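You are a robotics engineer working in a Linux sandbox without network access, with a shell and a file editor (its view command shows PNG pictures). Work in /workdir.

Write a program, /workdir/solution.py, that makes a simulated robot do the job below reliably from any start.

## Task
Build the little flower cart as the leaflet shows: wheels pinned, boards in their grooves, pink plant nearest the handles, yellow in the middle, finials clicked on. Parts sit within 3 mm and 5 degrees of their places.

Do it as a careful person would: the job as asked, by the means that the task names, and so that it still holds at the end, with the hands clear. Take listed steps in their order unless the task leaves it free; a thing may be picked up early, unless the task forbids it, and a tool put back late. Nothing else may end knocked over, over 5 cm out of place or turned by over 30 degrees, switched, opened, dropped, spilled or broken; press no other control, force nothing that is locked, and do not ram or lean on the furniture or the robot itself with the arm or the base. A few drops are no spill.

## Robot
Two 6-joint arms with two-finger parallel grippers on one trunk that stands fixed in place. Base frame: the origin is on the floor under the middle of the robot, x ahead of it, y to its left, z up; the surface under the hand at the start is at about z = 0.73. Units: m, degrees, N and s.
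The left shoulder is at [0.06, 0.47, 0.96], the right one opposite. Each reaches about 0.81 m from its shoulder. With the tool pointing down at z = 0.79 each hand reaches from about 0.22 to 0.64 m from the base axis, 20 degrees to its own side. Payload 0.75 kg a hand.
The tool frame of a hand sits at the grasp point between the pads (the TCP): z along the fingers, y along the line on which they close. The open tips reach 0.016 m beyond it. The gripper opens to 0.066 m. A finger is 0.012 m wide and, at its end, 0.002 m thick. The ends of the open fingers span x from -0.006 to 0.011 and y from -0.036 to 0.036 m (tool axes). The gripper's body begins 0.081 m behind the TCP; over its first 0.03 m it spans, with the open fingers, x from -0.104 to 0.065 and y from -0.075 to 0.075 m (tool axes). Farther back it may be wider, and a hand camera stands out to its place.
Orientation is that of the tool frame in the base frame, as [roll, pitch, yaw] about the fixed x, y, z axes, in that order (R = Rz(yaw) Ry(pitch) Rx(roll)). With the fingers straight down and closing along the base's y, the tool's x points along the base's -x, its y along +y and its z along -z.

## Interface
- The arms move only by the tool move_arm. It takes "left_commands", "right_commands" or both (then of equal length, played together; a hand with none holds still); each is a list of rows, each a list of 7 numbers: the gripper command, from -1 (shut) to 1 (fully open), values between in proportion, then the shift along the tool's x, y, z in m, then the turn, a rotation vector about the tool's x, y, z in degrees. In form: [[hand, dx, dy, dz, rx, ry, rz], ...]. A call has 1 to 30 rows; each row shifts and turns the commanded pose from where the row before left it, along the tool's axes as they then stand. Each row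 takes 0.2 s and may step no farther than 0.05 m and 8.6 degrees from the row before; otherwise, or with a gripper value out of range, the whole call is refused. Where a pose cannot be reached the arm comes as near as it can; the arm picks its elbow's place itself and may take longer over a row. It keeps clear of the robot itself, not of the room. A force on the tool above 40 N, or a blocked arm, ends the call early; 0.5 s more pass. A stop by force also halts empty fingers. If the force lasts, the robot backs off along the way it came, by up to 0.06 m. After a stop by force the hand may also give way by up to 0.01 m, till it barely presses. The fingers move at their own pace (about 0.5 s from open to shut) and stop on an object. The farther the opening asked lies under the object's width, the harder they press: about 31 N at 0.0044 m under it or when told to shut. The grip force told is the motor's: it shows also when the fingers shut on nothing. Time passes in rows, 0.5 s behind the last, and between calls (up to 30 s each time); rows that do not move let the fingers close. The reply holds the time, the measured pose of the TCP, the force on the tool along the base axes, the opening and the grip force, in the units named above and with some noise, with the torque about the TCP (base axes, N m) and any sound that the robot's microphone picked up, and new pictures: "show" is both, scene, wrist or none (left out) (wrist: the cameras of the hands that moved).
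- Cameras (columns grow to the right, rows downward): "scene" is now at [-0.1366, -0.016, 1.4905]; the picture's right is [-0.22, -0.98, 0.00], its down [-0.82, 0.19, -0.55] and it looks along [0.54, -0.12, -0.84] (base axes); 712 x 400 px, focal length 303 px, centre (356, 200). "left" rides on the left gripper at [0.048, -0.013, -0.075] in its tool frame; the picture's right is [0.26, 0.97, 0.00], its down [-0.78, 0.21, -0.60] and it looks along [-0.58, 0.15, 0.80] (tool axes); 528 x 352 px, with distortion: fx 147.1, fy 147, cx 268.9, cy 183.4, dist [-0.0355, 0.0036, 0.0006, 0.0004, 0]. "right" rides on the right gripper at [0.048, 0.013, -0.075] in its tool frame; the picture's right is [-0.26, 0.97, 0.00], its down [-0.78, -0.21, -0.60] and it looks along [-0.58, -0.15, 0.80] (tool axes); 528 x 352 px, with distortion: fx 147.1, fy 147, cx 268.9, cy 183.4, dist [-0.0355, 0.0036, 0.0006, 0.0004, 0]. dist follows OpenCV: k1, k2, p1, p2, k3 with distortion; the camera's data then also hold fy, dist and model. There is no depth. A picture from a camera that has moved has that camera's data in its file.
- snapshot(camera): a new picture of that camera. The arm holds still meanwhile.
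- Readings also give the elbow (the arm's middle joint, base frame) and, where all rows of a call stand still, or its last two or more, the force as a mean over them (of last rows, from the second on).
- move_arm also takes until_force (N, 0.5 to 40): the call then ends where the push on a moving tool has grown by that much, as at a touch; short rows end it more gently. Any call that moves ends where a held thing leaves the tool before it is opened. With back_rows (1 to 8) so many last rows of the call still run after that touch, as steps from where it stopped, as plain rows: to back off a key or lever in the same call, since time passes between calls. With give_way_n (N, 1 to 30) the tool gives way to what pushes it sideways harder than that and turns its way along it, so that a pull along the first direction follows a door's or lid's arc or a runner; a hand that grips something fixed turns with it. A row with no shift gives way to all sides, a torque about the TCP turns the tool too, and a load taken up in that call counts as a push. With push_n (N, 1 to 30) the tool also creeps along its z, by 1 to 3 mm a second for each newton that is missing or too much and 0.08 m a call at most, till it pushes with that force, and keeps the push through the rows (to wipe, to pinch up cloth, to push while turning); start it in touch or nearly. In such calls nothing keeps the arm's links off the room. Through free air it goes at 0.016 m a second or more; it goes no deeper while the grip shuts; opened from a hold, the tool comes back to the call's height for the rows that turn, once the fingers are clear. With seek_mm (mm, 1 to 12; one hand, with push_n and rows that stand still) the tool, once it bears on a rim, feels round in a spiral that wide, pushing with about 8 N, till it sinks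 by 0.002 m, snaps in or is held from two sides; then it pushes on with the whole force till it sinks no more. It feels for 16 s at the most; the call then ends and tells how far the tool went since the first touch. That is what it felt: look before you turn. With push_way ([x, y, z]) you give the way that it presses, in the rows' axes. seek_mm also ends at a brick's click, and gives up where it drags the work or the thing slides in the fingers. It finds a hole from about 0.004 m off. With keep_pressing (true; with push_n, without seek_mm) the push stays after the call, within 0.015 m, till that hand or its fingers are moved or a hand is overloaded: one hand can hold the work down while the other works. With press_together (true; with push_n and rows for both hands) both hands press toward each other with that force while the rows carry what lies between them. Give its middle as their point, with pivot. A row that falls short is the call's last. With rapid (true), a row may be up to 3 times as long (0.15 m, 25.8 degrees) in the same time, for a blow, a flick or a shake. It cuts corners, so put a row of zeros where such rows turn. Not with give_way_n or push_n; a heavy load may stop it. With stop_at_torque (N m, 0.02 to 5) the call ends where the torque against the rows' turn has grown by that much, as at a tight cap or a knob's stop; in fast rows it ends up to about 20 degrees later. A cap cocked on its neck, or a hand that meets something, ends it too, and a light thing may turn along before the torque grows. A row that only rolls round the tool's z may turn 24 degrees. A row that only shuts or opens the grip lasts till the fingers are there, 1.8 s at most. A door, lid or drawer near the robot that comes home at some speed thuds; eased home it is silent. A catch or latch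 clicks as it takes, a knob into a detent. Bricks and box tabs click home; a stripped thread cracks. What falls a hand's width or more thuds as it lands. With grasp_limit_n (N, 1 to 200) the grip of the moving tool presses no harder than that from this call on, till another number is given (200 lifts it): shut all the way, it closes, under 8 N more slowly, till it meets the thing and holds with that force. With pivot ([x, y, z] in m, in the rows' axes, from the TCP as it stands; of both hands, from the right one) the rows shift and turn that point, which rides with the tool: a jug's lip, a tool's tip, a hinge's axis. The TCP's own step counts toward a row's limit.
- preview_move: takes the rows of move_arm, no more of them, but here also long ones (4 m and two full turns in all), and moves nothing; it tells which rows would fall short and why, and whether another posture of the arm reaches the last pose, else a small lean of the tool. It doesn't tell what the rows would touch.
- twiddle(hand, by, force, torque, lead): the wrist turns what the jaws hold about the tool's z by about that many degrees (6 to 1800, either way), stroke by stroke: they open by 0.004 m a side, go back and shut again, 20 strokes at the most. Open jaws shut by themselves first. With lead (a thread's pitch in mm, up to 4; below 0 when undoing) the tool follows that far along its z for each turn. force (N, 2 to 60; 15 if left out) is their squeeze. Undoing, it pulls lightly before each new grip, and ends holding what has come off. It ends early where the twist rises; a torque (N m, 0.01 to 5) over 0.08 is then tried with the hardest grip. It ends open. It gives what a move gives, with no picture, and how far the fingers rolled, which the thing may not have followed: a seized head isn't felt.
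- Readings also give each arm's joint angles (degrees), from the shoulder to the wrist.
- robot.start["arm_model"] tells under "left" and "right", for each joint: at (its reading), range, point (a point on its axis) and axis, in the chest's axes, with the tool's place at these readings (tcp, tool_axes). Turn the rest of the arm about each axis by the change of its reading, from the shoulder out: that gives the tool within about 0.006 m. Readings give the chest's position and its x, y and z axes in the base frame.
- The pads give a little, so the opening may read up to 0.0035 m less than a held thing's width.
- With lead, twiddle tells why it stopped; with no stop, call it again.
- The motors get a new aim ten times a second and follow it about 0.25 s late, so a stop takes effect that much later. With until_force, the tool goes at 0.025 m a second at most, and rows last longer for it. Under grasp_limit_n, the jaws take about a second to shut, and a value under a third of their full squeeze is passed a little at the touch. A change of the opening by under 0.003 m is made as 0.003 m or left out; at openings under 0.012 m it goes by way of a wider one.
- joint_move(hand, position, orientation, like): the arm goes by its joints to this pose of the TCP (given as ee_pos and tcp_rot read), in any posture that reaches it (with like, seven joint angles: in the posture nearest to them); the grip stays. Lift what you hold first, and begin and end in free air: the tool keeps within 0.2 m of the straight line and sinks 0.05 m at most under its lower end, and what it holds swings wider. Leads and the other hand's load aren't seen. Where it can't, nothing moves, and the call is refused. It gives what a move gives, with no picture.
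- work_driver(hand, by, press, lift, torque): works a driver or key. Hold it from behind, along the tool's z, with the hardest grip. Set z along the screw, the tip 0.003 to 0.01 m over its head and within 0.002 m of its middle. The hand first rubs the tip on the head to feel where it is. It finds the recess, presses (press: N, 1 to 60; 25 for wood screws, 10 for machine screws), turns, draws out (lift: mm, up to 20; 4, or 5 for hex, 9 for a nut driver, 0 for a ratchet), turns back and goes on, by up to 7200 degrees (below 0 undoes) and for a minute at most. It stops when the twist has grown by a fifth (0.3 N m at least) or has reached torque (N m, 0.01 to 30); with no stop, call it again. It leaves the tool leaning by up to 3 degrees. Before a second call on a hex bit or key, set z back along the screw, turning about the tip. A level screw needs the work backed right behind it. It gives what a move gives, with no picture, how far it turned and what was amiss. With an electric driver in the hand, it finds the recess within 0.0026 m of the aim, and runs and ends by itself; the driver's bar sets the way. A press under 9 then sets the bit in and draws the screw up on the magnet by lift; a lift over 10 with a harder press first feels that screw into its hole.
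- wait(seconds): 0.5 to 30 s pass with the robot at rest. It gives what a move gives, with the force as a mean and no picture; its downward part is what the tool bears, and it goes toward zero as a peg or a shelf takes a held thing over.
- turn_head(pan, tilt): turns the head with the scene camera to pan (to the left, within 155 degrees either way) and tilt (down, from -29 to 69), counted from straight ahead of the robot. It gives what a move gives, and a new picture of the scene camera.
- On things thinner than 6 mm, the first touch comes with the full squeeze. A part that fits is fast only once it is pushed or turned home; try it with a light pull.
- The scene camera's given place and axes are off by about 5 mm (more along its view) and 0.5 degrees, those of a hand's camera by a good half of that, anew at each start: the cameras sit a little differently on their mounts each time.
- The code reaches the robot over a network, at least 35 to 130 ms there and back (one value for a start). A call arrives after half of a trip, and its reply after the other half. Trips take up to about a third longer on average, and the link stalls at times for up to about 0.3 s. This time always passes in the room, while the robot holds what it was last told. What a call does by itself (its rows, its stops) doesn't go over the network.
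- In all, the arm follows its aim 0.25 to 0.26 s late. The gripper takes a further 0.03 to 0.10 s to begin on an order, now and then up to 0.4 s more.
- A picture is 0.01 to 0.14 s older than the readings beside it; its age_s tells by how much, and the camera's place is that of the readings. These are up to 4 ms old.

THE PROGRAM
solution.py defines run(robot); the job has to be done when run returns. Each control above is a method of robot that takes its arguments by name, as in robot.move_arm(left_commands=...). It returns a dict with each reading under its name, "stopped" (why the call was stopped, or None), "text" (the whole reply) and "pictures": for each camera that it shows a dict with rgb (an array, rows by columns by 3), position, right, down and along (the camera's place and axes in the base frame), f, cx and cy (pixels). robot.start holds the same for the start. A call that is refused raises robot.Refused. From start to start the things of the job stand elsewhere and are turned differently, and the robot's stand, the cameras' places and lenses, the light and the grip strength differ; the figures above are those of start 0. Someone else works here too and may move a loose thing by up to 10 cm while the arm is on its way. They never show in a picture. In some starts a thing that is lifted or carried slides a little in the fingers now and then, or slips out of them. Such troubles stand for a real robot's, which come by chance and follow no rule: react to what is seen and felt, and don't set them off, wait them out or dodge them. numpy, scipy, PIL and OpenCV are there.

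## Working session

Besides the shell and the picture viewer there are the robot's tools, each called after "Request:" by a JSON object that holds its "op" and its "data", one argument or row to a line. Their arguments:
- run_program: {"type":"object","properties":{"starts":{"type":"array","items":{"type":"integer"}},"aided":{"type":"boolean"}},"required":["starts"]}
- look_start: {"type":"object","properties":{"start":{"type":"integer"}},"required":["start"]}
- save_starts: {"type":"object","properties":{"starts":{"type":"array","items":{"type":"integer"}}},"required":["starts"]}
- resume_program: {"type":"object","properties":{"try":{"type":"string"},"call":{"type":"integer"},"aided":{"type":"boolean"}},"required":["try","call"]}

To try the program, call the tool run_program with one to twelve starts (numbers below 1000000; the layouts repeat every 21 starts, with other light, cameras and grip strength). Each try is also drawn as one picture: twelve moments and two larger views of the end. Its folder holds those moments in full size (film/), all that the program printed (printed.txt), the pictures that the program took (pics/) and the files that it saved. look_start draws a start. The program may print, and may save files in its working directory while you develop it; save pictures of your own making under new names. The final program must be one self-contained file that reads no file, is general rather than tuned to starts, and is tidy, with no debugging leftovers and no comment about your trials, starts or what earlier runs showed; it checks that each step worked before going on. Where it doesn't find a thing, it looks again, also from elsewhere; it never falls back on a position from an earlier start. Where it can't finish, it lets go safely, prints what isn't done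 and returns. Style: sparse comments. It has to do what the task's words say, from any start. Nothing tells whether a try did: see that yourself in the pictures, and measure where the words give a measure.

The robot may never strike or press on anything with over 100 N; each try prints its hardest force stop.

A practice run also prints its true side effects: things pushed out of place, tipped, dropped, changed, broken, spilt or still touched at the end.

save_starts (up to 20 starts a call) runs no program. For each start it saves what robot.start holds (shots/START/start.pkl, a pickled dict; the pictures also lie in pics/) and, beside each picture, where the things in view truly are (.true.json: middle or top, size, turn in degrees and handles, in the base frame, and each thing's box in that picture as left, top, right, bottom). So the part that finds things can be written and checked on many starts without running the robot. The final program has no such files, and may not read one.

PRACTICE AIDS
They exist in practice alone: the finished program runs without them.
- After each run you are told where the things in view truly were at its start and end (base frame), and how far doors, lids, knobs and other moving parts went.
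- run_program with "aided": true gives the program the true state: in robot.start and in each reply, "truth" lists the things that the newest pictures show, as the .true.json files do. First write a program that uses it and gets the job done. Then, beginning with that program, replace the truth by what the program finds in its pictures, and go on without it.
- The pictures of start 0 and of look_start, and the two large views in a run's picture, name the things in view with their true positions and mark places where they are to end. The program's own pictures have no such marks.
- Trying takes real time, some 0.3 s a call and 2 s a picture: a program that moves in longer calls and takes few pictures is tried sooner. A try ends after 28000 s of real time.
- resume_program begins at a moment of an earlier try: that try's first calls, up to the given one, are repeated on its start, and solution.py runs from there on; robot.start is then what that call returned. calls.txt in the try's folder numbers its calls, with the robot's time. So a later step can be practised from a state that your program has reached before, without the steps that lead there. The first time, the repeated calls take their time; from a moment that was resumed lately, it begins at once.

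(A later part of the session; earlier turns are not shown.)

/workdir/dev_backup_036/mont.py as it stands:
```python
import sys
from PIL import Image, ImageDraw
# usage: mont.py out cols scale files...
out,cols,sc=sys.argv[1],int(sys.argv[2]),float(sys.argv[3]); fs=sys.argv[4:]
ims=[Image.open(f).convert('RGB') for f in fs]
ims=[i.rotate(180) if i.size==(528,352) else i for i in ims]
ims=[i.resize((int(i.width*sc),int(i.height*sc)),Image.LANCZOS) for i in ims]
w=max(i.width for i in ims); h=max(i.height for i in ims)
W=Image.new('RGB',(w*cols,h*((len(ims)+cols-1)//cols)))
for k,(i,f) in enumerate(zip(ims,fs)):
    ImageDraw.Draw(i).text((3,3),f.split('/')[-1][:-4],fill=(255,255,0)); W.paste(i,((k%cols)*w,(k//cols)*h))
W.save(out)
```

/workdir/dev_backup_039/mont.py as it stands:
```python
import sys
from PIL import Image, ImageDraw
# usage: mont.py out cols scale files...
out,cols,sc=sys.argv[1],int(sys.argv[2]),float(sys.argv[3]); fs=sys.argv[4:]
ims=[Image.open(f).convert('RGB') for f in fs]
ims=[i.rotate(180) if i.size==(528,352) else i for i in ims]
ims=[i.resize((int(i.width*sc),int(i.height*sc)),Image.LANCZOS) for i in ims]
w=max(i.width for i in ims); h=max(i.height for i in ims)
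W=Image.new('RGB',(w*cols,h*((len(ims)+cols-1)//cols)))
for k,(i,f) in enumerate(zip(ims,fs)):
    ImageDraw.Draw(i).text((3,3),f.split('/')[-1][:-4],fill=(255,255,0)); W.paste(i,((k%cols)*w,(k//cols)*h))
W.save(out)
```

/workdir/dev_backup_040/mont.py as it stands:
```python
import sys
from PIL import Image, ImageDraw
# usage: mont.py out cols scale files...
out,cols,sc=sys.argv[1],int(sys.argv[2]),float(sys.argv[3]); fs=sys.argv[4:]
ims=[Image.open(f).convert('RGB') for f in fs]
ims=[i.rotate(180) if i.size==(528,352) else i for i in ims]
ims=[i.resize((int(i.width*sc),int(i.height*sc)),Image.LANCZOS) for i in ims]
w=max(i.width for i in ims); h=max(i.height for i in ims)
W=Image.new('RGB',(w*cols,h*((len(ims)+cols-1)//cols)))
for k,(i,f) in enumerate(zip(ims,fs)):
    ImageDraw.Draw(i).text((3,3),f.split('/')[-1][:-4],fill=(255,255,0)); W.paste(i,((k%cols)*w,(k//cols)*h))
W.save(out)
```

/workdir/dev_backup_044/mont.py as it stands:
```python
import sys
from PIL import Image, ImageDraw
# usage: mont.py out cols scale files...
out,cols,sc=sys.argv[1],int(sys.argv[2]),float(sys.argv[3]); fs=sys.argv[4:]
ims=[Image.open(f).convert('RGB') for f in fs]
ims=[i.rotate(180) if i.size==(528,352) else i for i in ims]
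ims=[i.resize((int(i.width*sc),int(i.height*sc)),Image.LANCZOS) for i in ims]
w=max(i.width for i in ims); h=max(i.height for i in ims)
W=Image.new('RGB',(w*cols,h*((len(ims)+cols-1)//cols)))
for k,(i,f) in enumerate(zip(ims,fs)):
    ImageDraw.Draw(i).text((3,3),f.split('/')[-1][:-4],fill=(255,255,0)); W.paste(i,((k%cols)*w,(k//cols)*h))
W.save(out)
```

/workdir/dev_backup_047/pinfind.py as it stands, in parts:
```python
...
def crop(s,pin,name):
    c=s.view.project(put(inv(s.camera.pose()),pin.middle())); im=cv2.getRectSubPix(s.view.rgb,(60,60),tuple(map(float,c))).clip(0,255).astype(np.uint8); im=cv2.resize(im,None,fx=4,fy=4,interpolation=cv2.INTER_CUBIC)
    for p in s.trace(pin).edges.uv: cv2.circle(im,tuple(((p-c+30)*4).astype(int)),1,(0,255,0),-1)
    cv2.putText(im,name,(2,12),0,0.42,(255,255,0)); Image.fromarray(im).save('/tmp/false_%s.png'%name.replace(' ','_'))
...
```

View /workdir/runs/048_start125/film.png

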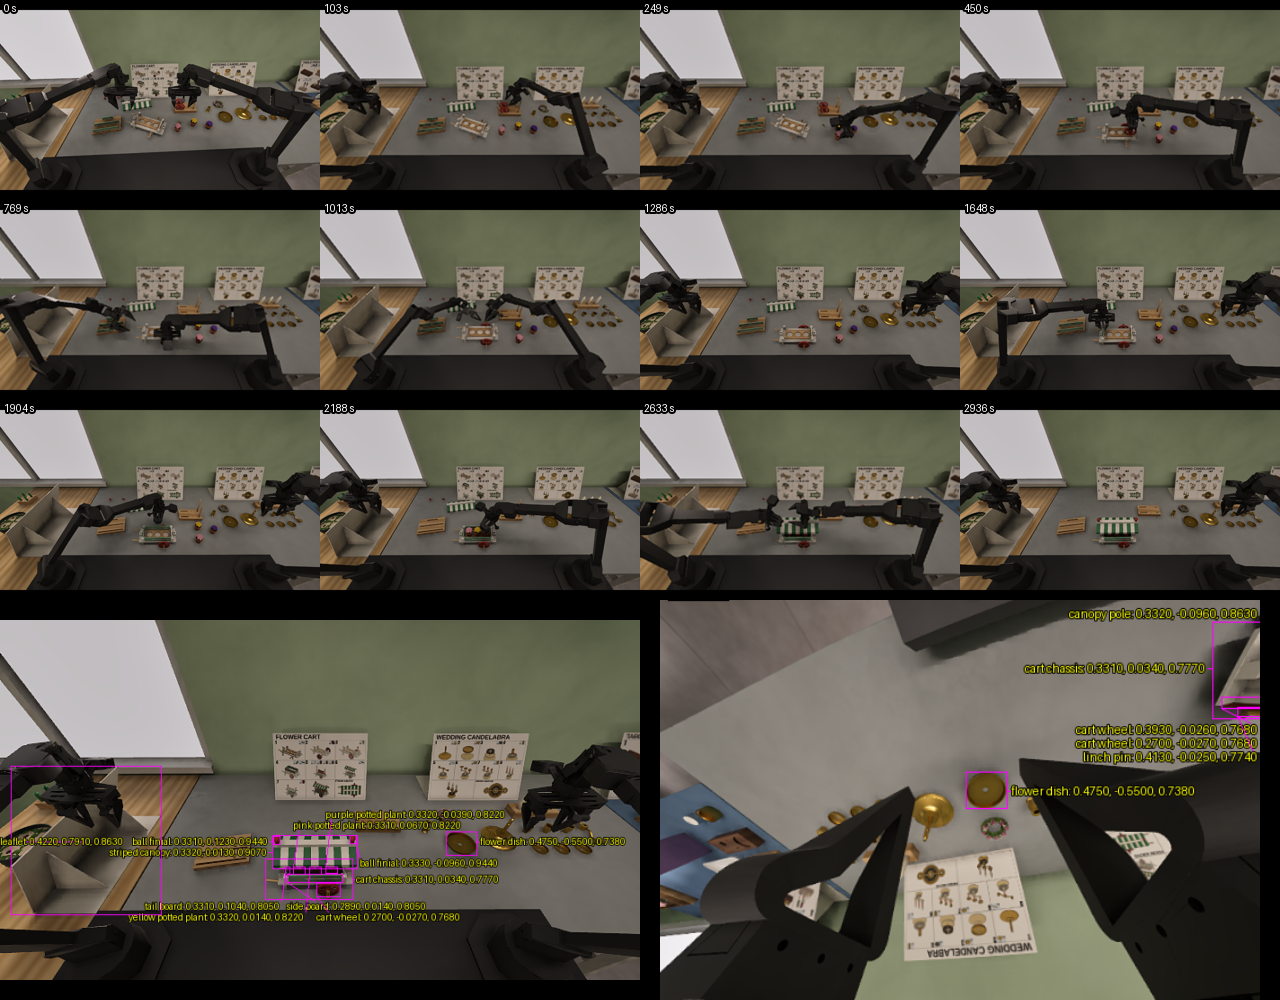

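```bash
cd /workdir && ls runs/048_start125/pics | tail -8; cat > dev/ends.py <<'E'
"""ends.py RUN a b : the last two hand pictures of each try"""
import sys,glob,numpy as np
from PIL import Image, ImageDraw
run,a,b=sys.argv[1],int(sys.argv[2]),int(sys.argv[3])
tiles=[]
for n in range(a,b+1):
    fs=sorted([f for f in glob.glob(f'/workdir/runs/{run}_start{n}/pics/*') if not f.endswith('json') and 'scene' not in f],key=lambda f:int(f.split('/')[-1].split('_')[0]))[-2:]
    for f in fs:
        im=Image.open(f).convert('RGB').rotate(180); w,h=im.size
        im=im.crop((w//2-130,h//2-70,w//2+130,h//2+140)).resize((520,420),Image.BICUBIC)
        arr=np.asarray(im)/255.; im=Image.fromarray((arr**0.7*255).astype(np.uint8))
        ImageDraw.Draw(im).text((4,4),f'{n} {f.split("/")[-1]}',fill=(255,255,0)); tiles.append(im)
W=4; M=Image.new('RGB',(520*W,420*((len(tiles)+W-1)//W)))
for i,t in enumerate(tiles): M.paste(t,(520*(i%W),420*(i//W)))
M.save('/workdir/pics/a.png')
E
python dev/ends.py 048 123 128
```

```text
988_left.json
988_left.png
990_right.json
990_right.png
995_left.json
995_left.png
997_right.json
997_right.png
```

View /workdir/pics/a.png

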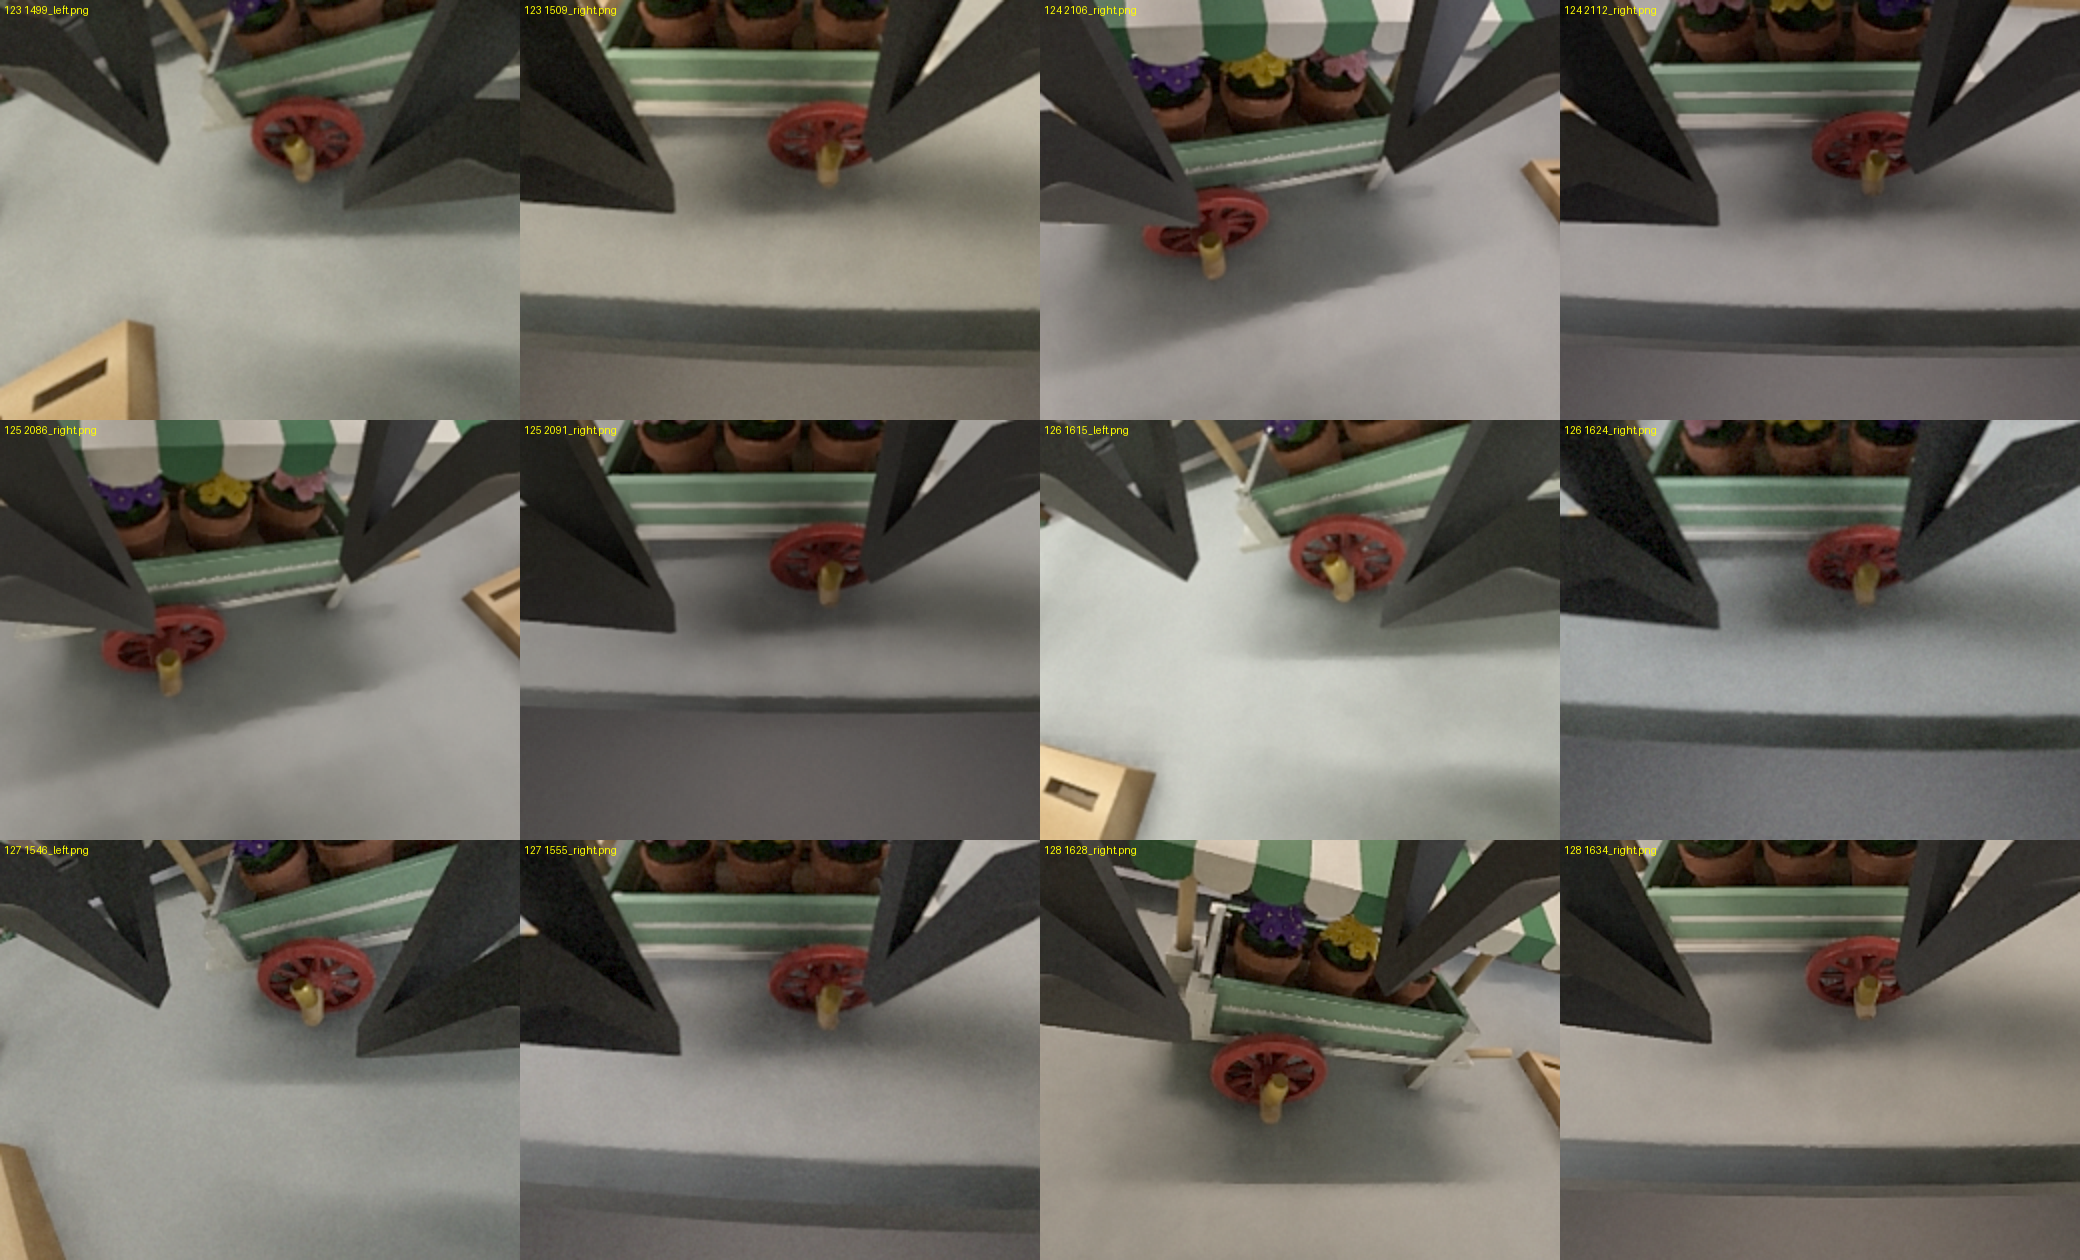

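```bash
cd /workdir && sed -i 's/h\/\/2-70,w\/\/2+130,h\/\/2+140/h\/\/2-130,w\/\/2+130,h\/\/2+80/' dev/ends.py && python dev/ends.py 048 129 134
```

```text
(no output)
```

View /workdir/pics/a.png

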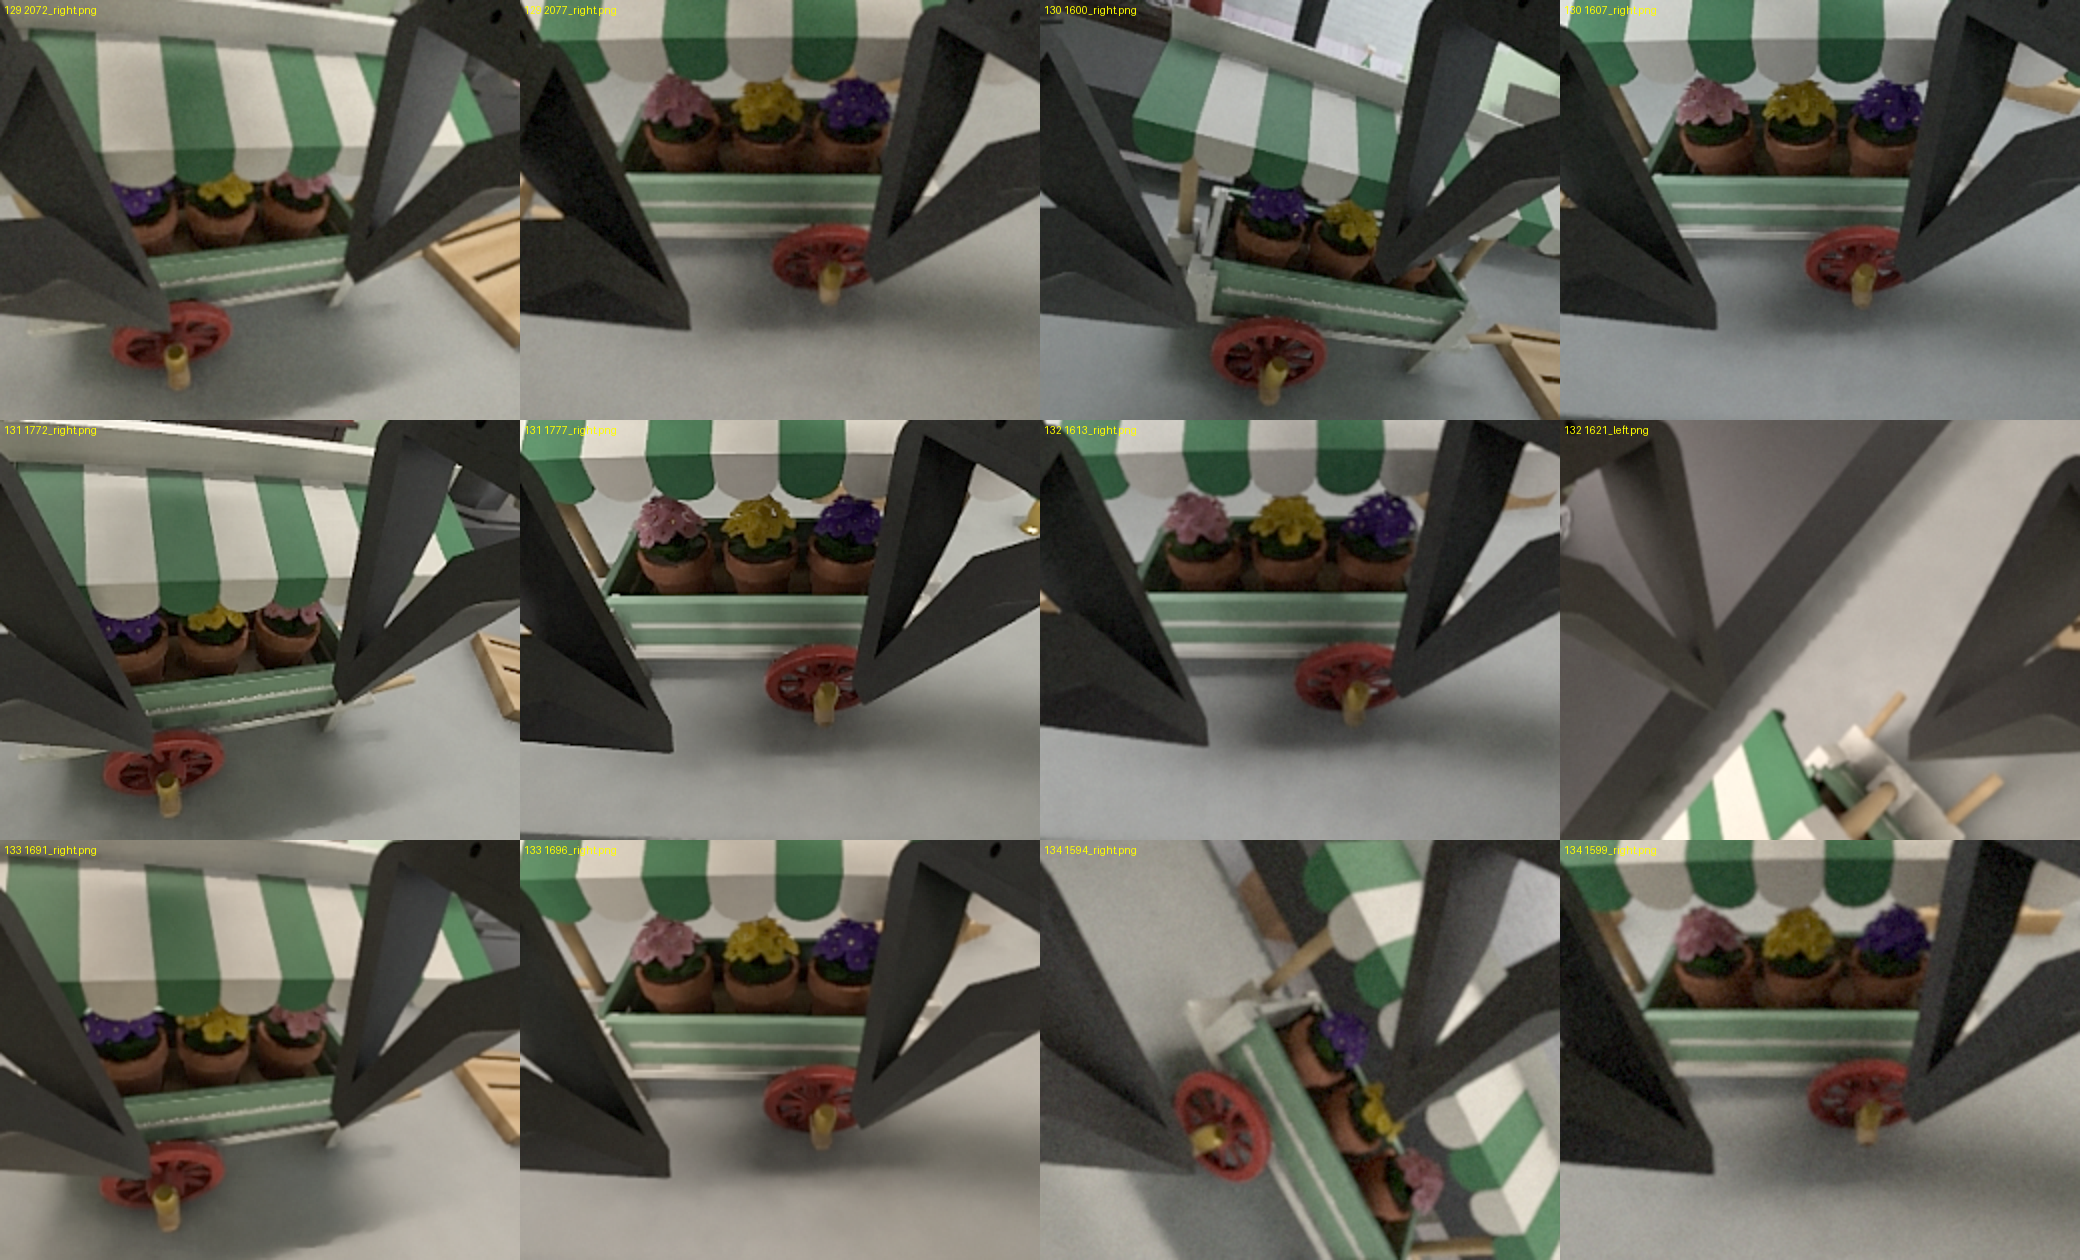

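```bash
cd /workdir && cat > dev/meas.py <<'E'
"""meas.py FILE : end truth (start: code x y z yaw; ...) against the leaflet's places"""
import sys,numpy as np
HOME={'s':[(0,42,805),(0,-42,805)],'t':[(-90,0,805)],'w':[(40,62.2,769),(40,-62.2,769)],'n':[(40,80.8,774),(40,-80.8,774)],
'o':[(109,0,863),(-109,0,863)],'y':[(0,0,907)],'P':[(-53,0,822)],'Y':[(0,0,822)],'U':[(53,0,822)],'f':[(109,0,944),(-109,0,944)]}
for line in open(sys.argv[1]):
    n,rest=line.split(':'); items=[i.split() for i in rest.split(';')]
    c=np.array(items[0][1:],float); a=np.radians(c[3]); R=np.array([[np.cos(a),-np.sin(a)],[np.sin(a),np.cos(a)]])
    o=c[:2]+R[:,0]*20.7; worst=(0,''); turn=0
    for k,*v in items[1:]:
        v=np.array(v,float); p=np.r_[R.T@(v[:2]-o),v[2]]
        worst=max(worst,(min(np.linalg.norm(p-h) for h in HOME[k]),k))
        if len(v)>3: turn=max(turn,abs((v[3]-c[3]+45)%90-45))
    print(n,'listed',len(items)-1,'worst %.1f mm (%s)'%worst,'turn %.0f deg'%turn)
E
cat > /tmp/e48.txt <<'E'
123: c 348 20 777 -90; s 306 -1 805 -90; s 390 0 805 -90; t 348 89 805 0; w 410 -40 769 90; n 268 -42 774; o 349 -110 863; w 286 -41 768 90; n 428 -40 774; y 348 -1 907 -90; P 347 52 822; Y 347 -1 822; U 347 -54 822; f 349 -110 944; f 348 109 944
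124: c 341 21 777 -89; s 300 -1 805 -89; s 384 1 805 -89; t 340 90 805 1; w 404 -39 768 -89; n 262 -42 774; o 344 -109 863; w 281 -41 768 -89; n 424 -39 774; y 342 0 907 -89; P 340 54 822; Y 342 0 822; U 343 -52 822; f 340 109 944; f 344 -109 944
125: c 331 34 777 -90; s 289 14 805 -90; t 331 104 805 0; w 393 -26 768 -90; n 251 -27 774; o 332 -96 863; w 270 -27 768 -90; n 413 -25 774; y 332 13 907 -90; P 331 67 822; Y 332 14 822; U 332 -39 822; f 331 123 944; f 333 -96 944
126: c 343 21 777 -90; s 301 -1 805 -90; s 385 1 805 -90; t 342 90 805 0; w 406 -40 768 -90; o 345 -109 863; w 282 -41 768 -90; n 424 -40 774; y 344 0 907 -90; P 343 53 822; Y 343 -1 822; U 343 -53 822; f 343 109 944; f 345 -110 944
127: c 352 24 777 -89; s 310 2 805 -89; s 394 4 805 -89; t 350 93 805 2; w 414 -36 768 -89; n 272 -39 774; o 355 -107 863; w 291 -39 769 -89; n 433 -36 774; o 350 112 863; y 352 3 907 -89; P 350 55 822; Y 353 4 822; U 354 -49 822; f 350 112 944; f 355 -107 944
128: c 351 23 777 -90; s 310 2 805 -90; s 393 2 805 -90; t 352 92 805 0; w 413 -38 768 -90; n 270 -38 774; o 351 -107 863; w 289 -38 768 -90; n 432 -39 774; y 352 2 907 -90; P 351 54 822; Y 352 2 822; U 351 -51 822; f 353 111 944; f 351 -108 944
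129: c 358 20 777 -89; s 316 -1 805 -89; s 400 0 805 -89; t 356 90 805 1; w 419 -40 768 91; n 277 -42 774; o 359 -109 863; w 296 -41 768 -89; n 438 -40 774; y 359 0 907 -89; P 357 53 822; Y 357 -1 822; U 358 -53 822; f 357 109 944; f 360 -110 944
130: c 351 25 777 -90; s 309 4 805 -90; s 393 4 805 -90; w 413 -36 768 -90; n 271 -36 774; o 351 -106 863; w 289 -36 769 -90; n 432 -36 774; y 351 4 907 -90; P 350 57 822; Y 351 4 822; U 351 -49 822; f 351 113 944; f 351 -106 944
131: c 348 18 777 -89; s 389 -2 805 91; s 306 -4 805 91; t 347 87 805 -179; w 410 -42 768 -89; n 429 -42 774; o 349 -112 863; w 286 -44 768 -89; n 268 -44 774; y 348 -3 907 -89; P 346 50 822; Y 348 -3 822; U 349 -56 822; f 347 106 944; f 350 -112 944
132: c 353 27 777 -89; s 311 5 805 91; s 395 8 805 91; t 351 97 805 -179; w 415 -32 768 -89; o 355 -103 863; w 292 -35 769 -89; n 434 -32 774; o 351 116 863; y 353 6 907 -89; P 352 60 822; Y 353 7 822; U 354 -46 822; f 355 -103 944; f 352 116 944
133: c 351 16 777 -91; s 393 -6 805 -91; s 310 -5 805 -91; t 352 85 805 0; w 412 -46 768 89; n 270 -45 774; o 350 -114 863; w 290 -45 768 89; n 432 -46 774; y 351 -5 907 -91; P 351 49 822; Y 351 -6 822; U 350 -58 822; f 353 105 944; f 350 -114 944
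134: c 351 25 777 -89; s 309 3 805 -89; s 393 5 805 -89; t 350 94 805 1; w 413 -36 768 -89; n 271 -38 774; o 352 -106 863; w 290 -37 769 -89; n 432 -35 774; y 352 3 907 -89; P 350 58 822; Y 351 4 822; U 352 -49 822; f 351 113 944; f 352 -106 944
E
python dev/meas.py /tmp/e48.txt; cmp solution.py runs/048_start134/solution.py && echo same; grep -n "open(\|pickle\|import \|print(\|#" solution.py | cut -c1-150
```

```text
123 listed 14 worst 1.5 mm (n) turn 0 deg
124 listed 14 worst 1.5 mm (w) turn 0 deg
125 listed 13 worst 2.1 mm (n) turn 0 deg
126 listed 13 worst 2.4 mm (f) turn 0 deg
127 listed 15 worst 1.9 mm (P) turn 1 deg
128 listed 14 worst 2.0 mm (f) turn 0 deg
129 listed 14 worst 2.5 mm (w) turn 0 deg
130 listed 13 worst 1.3 mm (o) turn 0 deg
131 listed 14 worst 1.6 mm (w) turn 0 deg
132 listed 14 worst 1.7 mm (w) turn 0 deg
133 listed 14 worst 2.8 mm (w) turn 1 deg
134 listed 14 worst 2.1 mm (w) turn 0 deg
same
6:import collections
7:import contextlib
8:import functools
9:import heapq
10:import itertools
12:import cv2
13:import numpy as np
14:from scipy.spatial.transform import Rotation
107:# ---------------------------------------------------------------- solid models (sizes in mm)
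333:# ---------------------------------------------------------------- pictures
386:# ---------------------------------------------------------------- model edges against picture edges
586:# ---------------------------------------------------------------- the kit and the robot as solids
673:# ---------------------------------------------------------------- what is known of the places (a Kalman filter)
775:# ---------------------------------------------------------------- reading one picture
794:FALLEN, PROPPED = 40, 50  # the costs of ways to lie that come only of a fall
1018:# ---------------------------------------------------------------- the arms
1298:# ---------------------------------------------------------------- keeping clear of things
1418:# ---------------------------------------------------------------- ways to hold the parts
1420:ROUGH = 5  # the least cost of a hold that is good only for moving a part about on the table
1553:# ---------------------------------------------------------------- choosing arm and grasp
1657:# ---------------------------------------------------------------- finding and watching the parts
1782:        apart = 0.05 if close and part is self.canopy else 0.012  # its stripes repeat
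2034:# ---------------------------------------------------------------- putting a part into its place
2196:# ---------------------------------------------------------------- the job
2198:HANDED = ('wheel', 'side board', 'tail board', 'pole', 'canopy')  # passed from hand to hand if they lie the wrong way
2668:                    print(f'Trouble with {words}: {trouble}')
2690:    print('Not done: ' + ', '.join(left) if left else 'The flower cart is built.')
```

```bash
cd /workdir && cat dev/mont.py dev/t50.py; head -5 runs/048_start124/calls.txt | cut -c1-200; for r in 124 125; do echo $r; grep -n '"wait"\|wait' runs/048_start$r/calls.txt | grep -i "seconds.\{1,4\}1[^.0-9]" | cut -c1-120 | head; done
```

```text
"""mont.py RUN n... [cols=] [scale=] -> pics/a.png from the program's own pictures"""
import sys,glob,os
from PIL import Image, ImageDraw
o=dict(a.split('=') for a in sys.argv[2:] if '=' in a); d=glob.glob('/workdir/runs/%s*'%sys.argv[1])[0]; ims=[]
for n in [a for a in sys.argv[2:] if '=' not in a]:
    f=glob.glob(d+'/pics/%03d_*.png'%int(n))[0]; im=Image.open(f).convert('RGB')
    if 'scene' not in f: im=im.rotate(180)
    else: im=im.crop((92,24,620,376))
    s=float(o.get('scale',1)); im=im.resize((int(im.width*s),int(im.height*s)),Image.BICUBIC); ImageDraw.Draw(im).text((4,4),os.path.basename(f),fill=(255,255,0)); ims.append(im)
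c=int(o.get('cols',3)); w,h=max(i.width for i in ims),max(i.height for i in ims); S=Image.new('RGB',(w*min(c,len(ims)),h*((len(ims)+c-1)//c)))
for k,i in enumerate(ims): S.paste(i,(k%c*w,k//c*h))
S.save('/workdir/pics/a.png')
exec(open('/workdir/dev/off.py').read())
def pic(run,n): return load(glob.glob(f'/workdir/runs/{run}/pics/{n:03d}_*.png')[0])
def see(job,run,n,*parts):
    global picture
    keep=picture; picture=lambda r,k: pic(r,k)
    try: return look_at(job,run,n,*parts)
    finally: picture=keep
1 0.9 s joint_move
2 7.5 s move_arm
3 10.7 s move_arm
4 11.6 s joint_move
5 12.5 s joint_move
124
125
```

```bash
cd /workdir && for r in 124 125; do echo $r; ls runs/048_start$r/pics | grep scene.png | sort -n | tr '\n' ' '; echo; done; ls runs/048_start124/pics | grep png | sort -n | awk -F_ '$1>380 && $1<1000' | tr '\n' ' '
```

```text
124
000_scene.png 010_scene.png 011_scene.png 053_scene.png 064_scene.png 080_scene.png 091_scene.png 246_scene.png 321_scene.png 400_scene.png 518_scene.png 627_scene.png 628_scene.png 815_scene.png 855_scene.png 1013_scene.png 1140_scene.png 1264_scene.png 1392_scene.png 1468_scene.png 1538_scene.png 1610_scene.png 1685_scene.png 1767_scene.png 1852_scene.png 1930_scene.png 
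125
000_scene.png 011_scene.png 012_scene.png 054_scene.png 063_scene.png 080_scene.png 097_scene.png 193_scene.png 278_scene.png 359_scene.png 489_scene.png 564_scene.png 746_scene.png 747_scene.png 748_scene.png 765_scene.png 815_scene.png 816_scene.png 949_scene.png 1086_scene.png 1196_scene.png 1313_scene.png 1386_scene.png 1459_scene.png 1530_scene.png 1617_scene.png 1692_scene.png 1770_scene.png 1882_scene.png 
383_right.png 385_left.png 394_right.png 396_left.png 400_scene.png 406_right.png 410_right.png 424_right.png 442_right.png 449_right.png 455_right.png 467_right.png 473_right.png 475_left.png 479_right.png 481_left.png 493_right.png 495_left.png 501_right.png 503_left.png 512_right.png 514_left.png 518_scene.png 524_right.png 528_right.png 545_right.png 551_right.png 553_left.png 556_right.png 558_left.png 583_right.png 585_left.png 591_right.png 593_left.png 602_right.png 604_left.png 612_right.png 621_left.png 627_scene.png 628_scene.png 633_left.png 641_right.png 647_right.png 651_right.png 670_right.png 677_right.png 682_right.png 696_right.png 717_right.png 724_right.png 728_right.png 739_right.png 744_right.png 746_left.png 750_right.png 752_left.png 787_right.png 789_left.png 795_right.png 797_left.png 804_right.png 806_left.png 815_scene.png 821_right.png 826_right.png 838_right.png 854_right.png 855_scene.png 860_right.png 865_right.png 883_right.png 889_right.png 894_right.png 907_right.png 923_right.png 928_right.png 933_right.png 945_right.png 950_right.png 952_left.png 956_right.png 958_left.png 986_right.png 988_left.png 996_right.png 998_left.png 
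```

View /workdir/runs/048_start124/film.png

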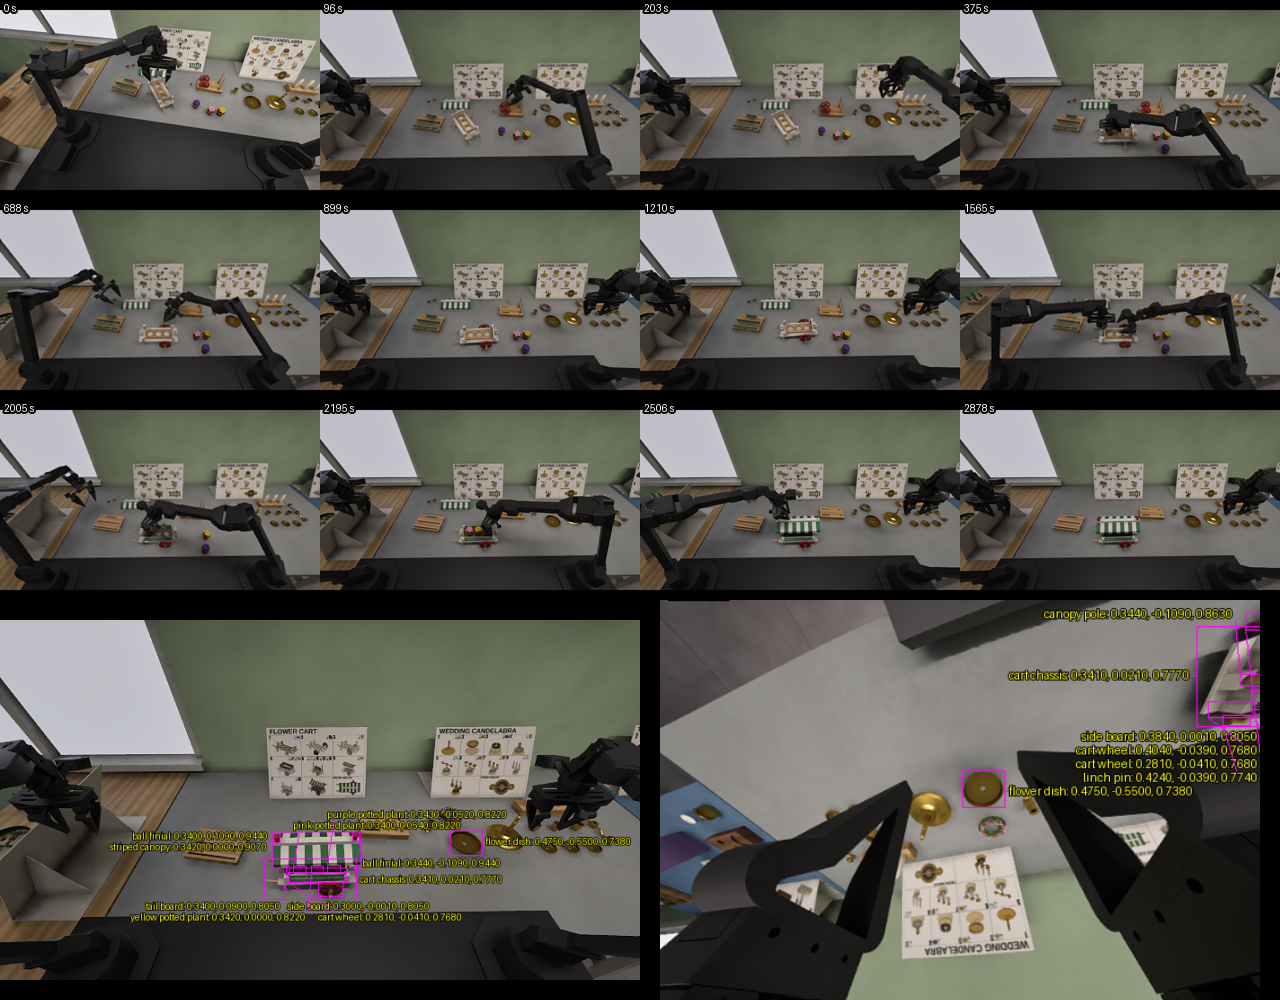

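```bash
cd /workdir && python dev/mont.py 048_start124 556 558 583 585 591 593 602 604 612 621 633 641 cols=3 scale=1.25
```

```text
(no output)
```

View /workdir/pics/a.png

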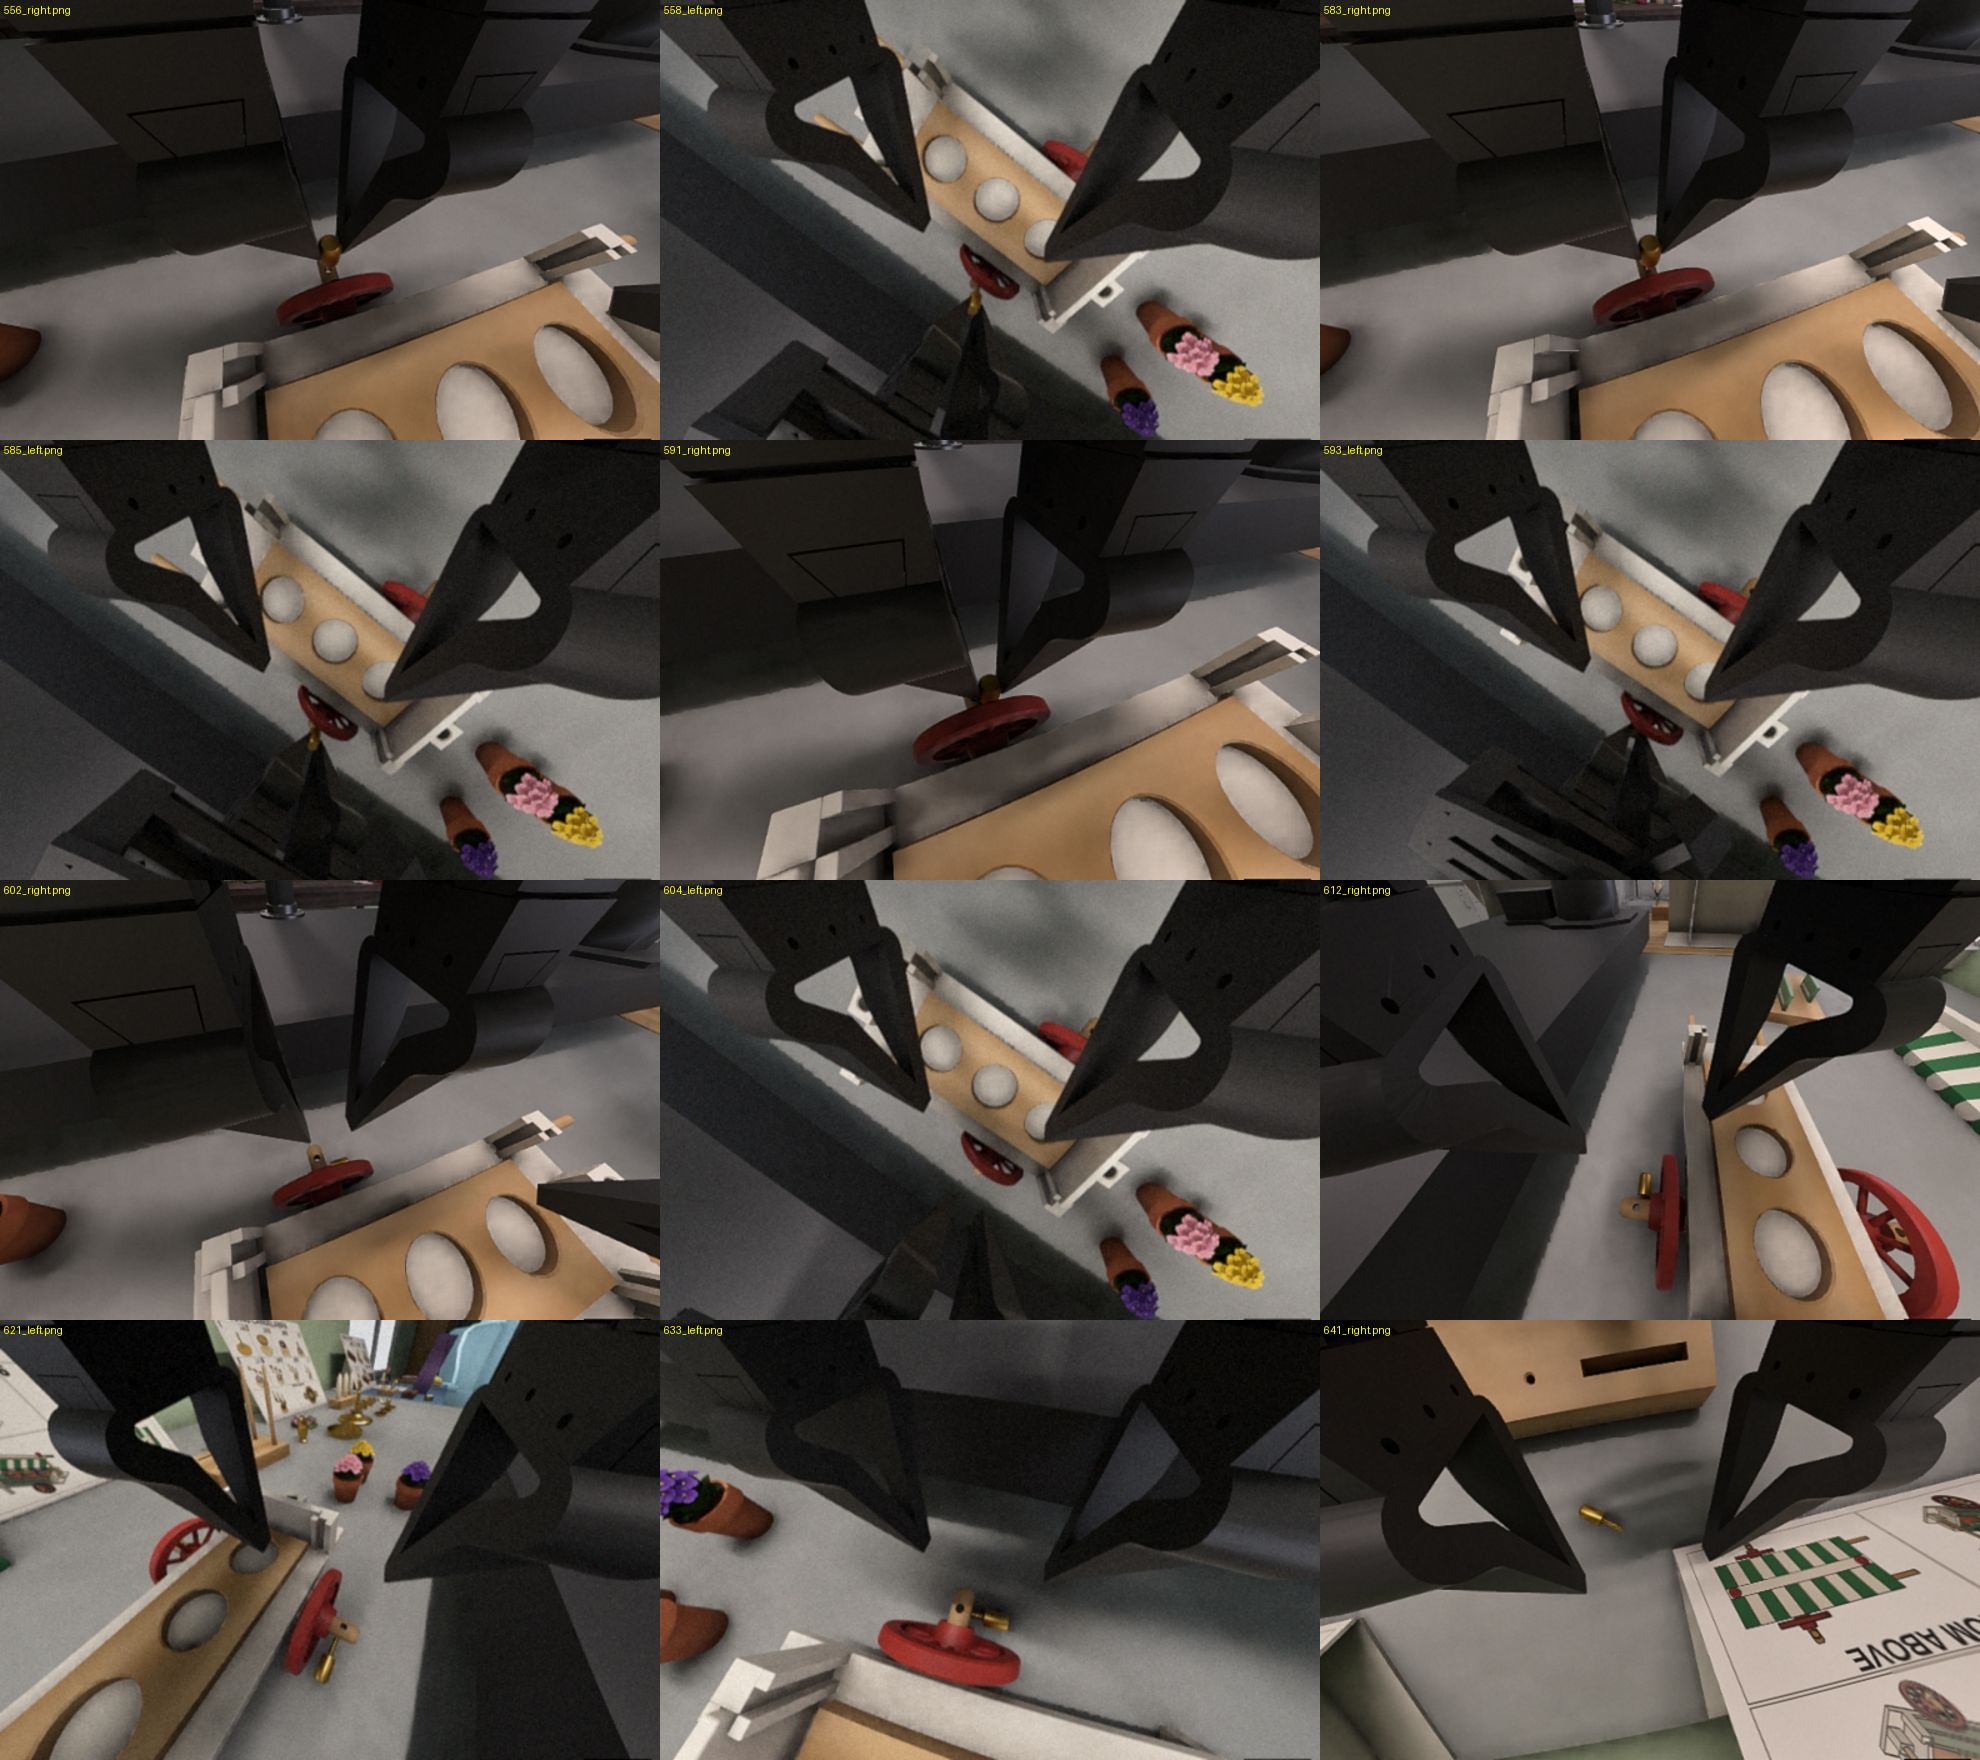

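```bash
cd /workdir && ls runs/048_start125/pics | grep png | sort -n | awk -F_ '$1>560 && $1<830' | tr '\n' ' '
```

```text
564_scene.png 569_right.png 574_right.png 596_right.png 603_right.png 608_right.png 622_right.png 635_right.png 642_right.png 647_right.png 660_right.png 665_right.png 667_left.png 670_right.png 672_left.png 697_right.png 699_left.png 706_right.png 708_left.png 712_right.png 714_left.png 718_right.png 720_left.png 728_right.png 730_left.png 740_right.png 746_scene.png 747_scene.png 748_scene.png 753_right.png 757_right.png 761_right.png 765_scene.png 770_right.png 780_left.png 785_left.png 801_left.png 808_left.png 815_scene.png 816_scene.png 821_left.png 
```

```bash
cd /workdir && python dev/mont.py 048_start125 670 672 697 699 706 708 712 718 720 728 730 740 cols=3 scale=1.25
```

```text
(no output)
```

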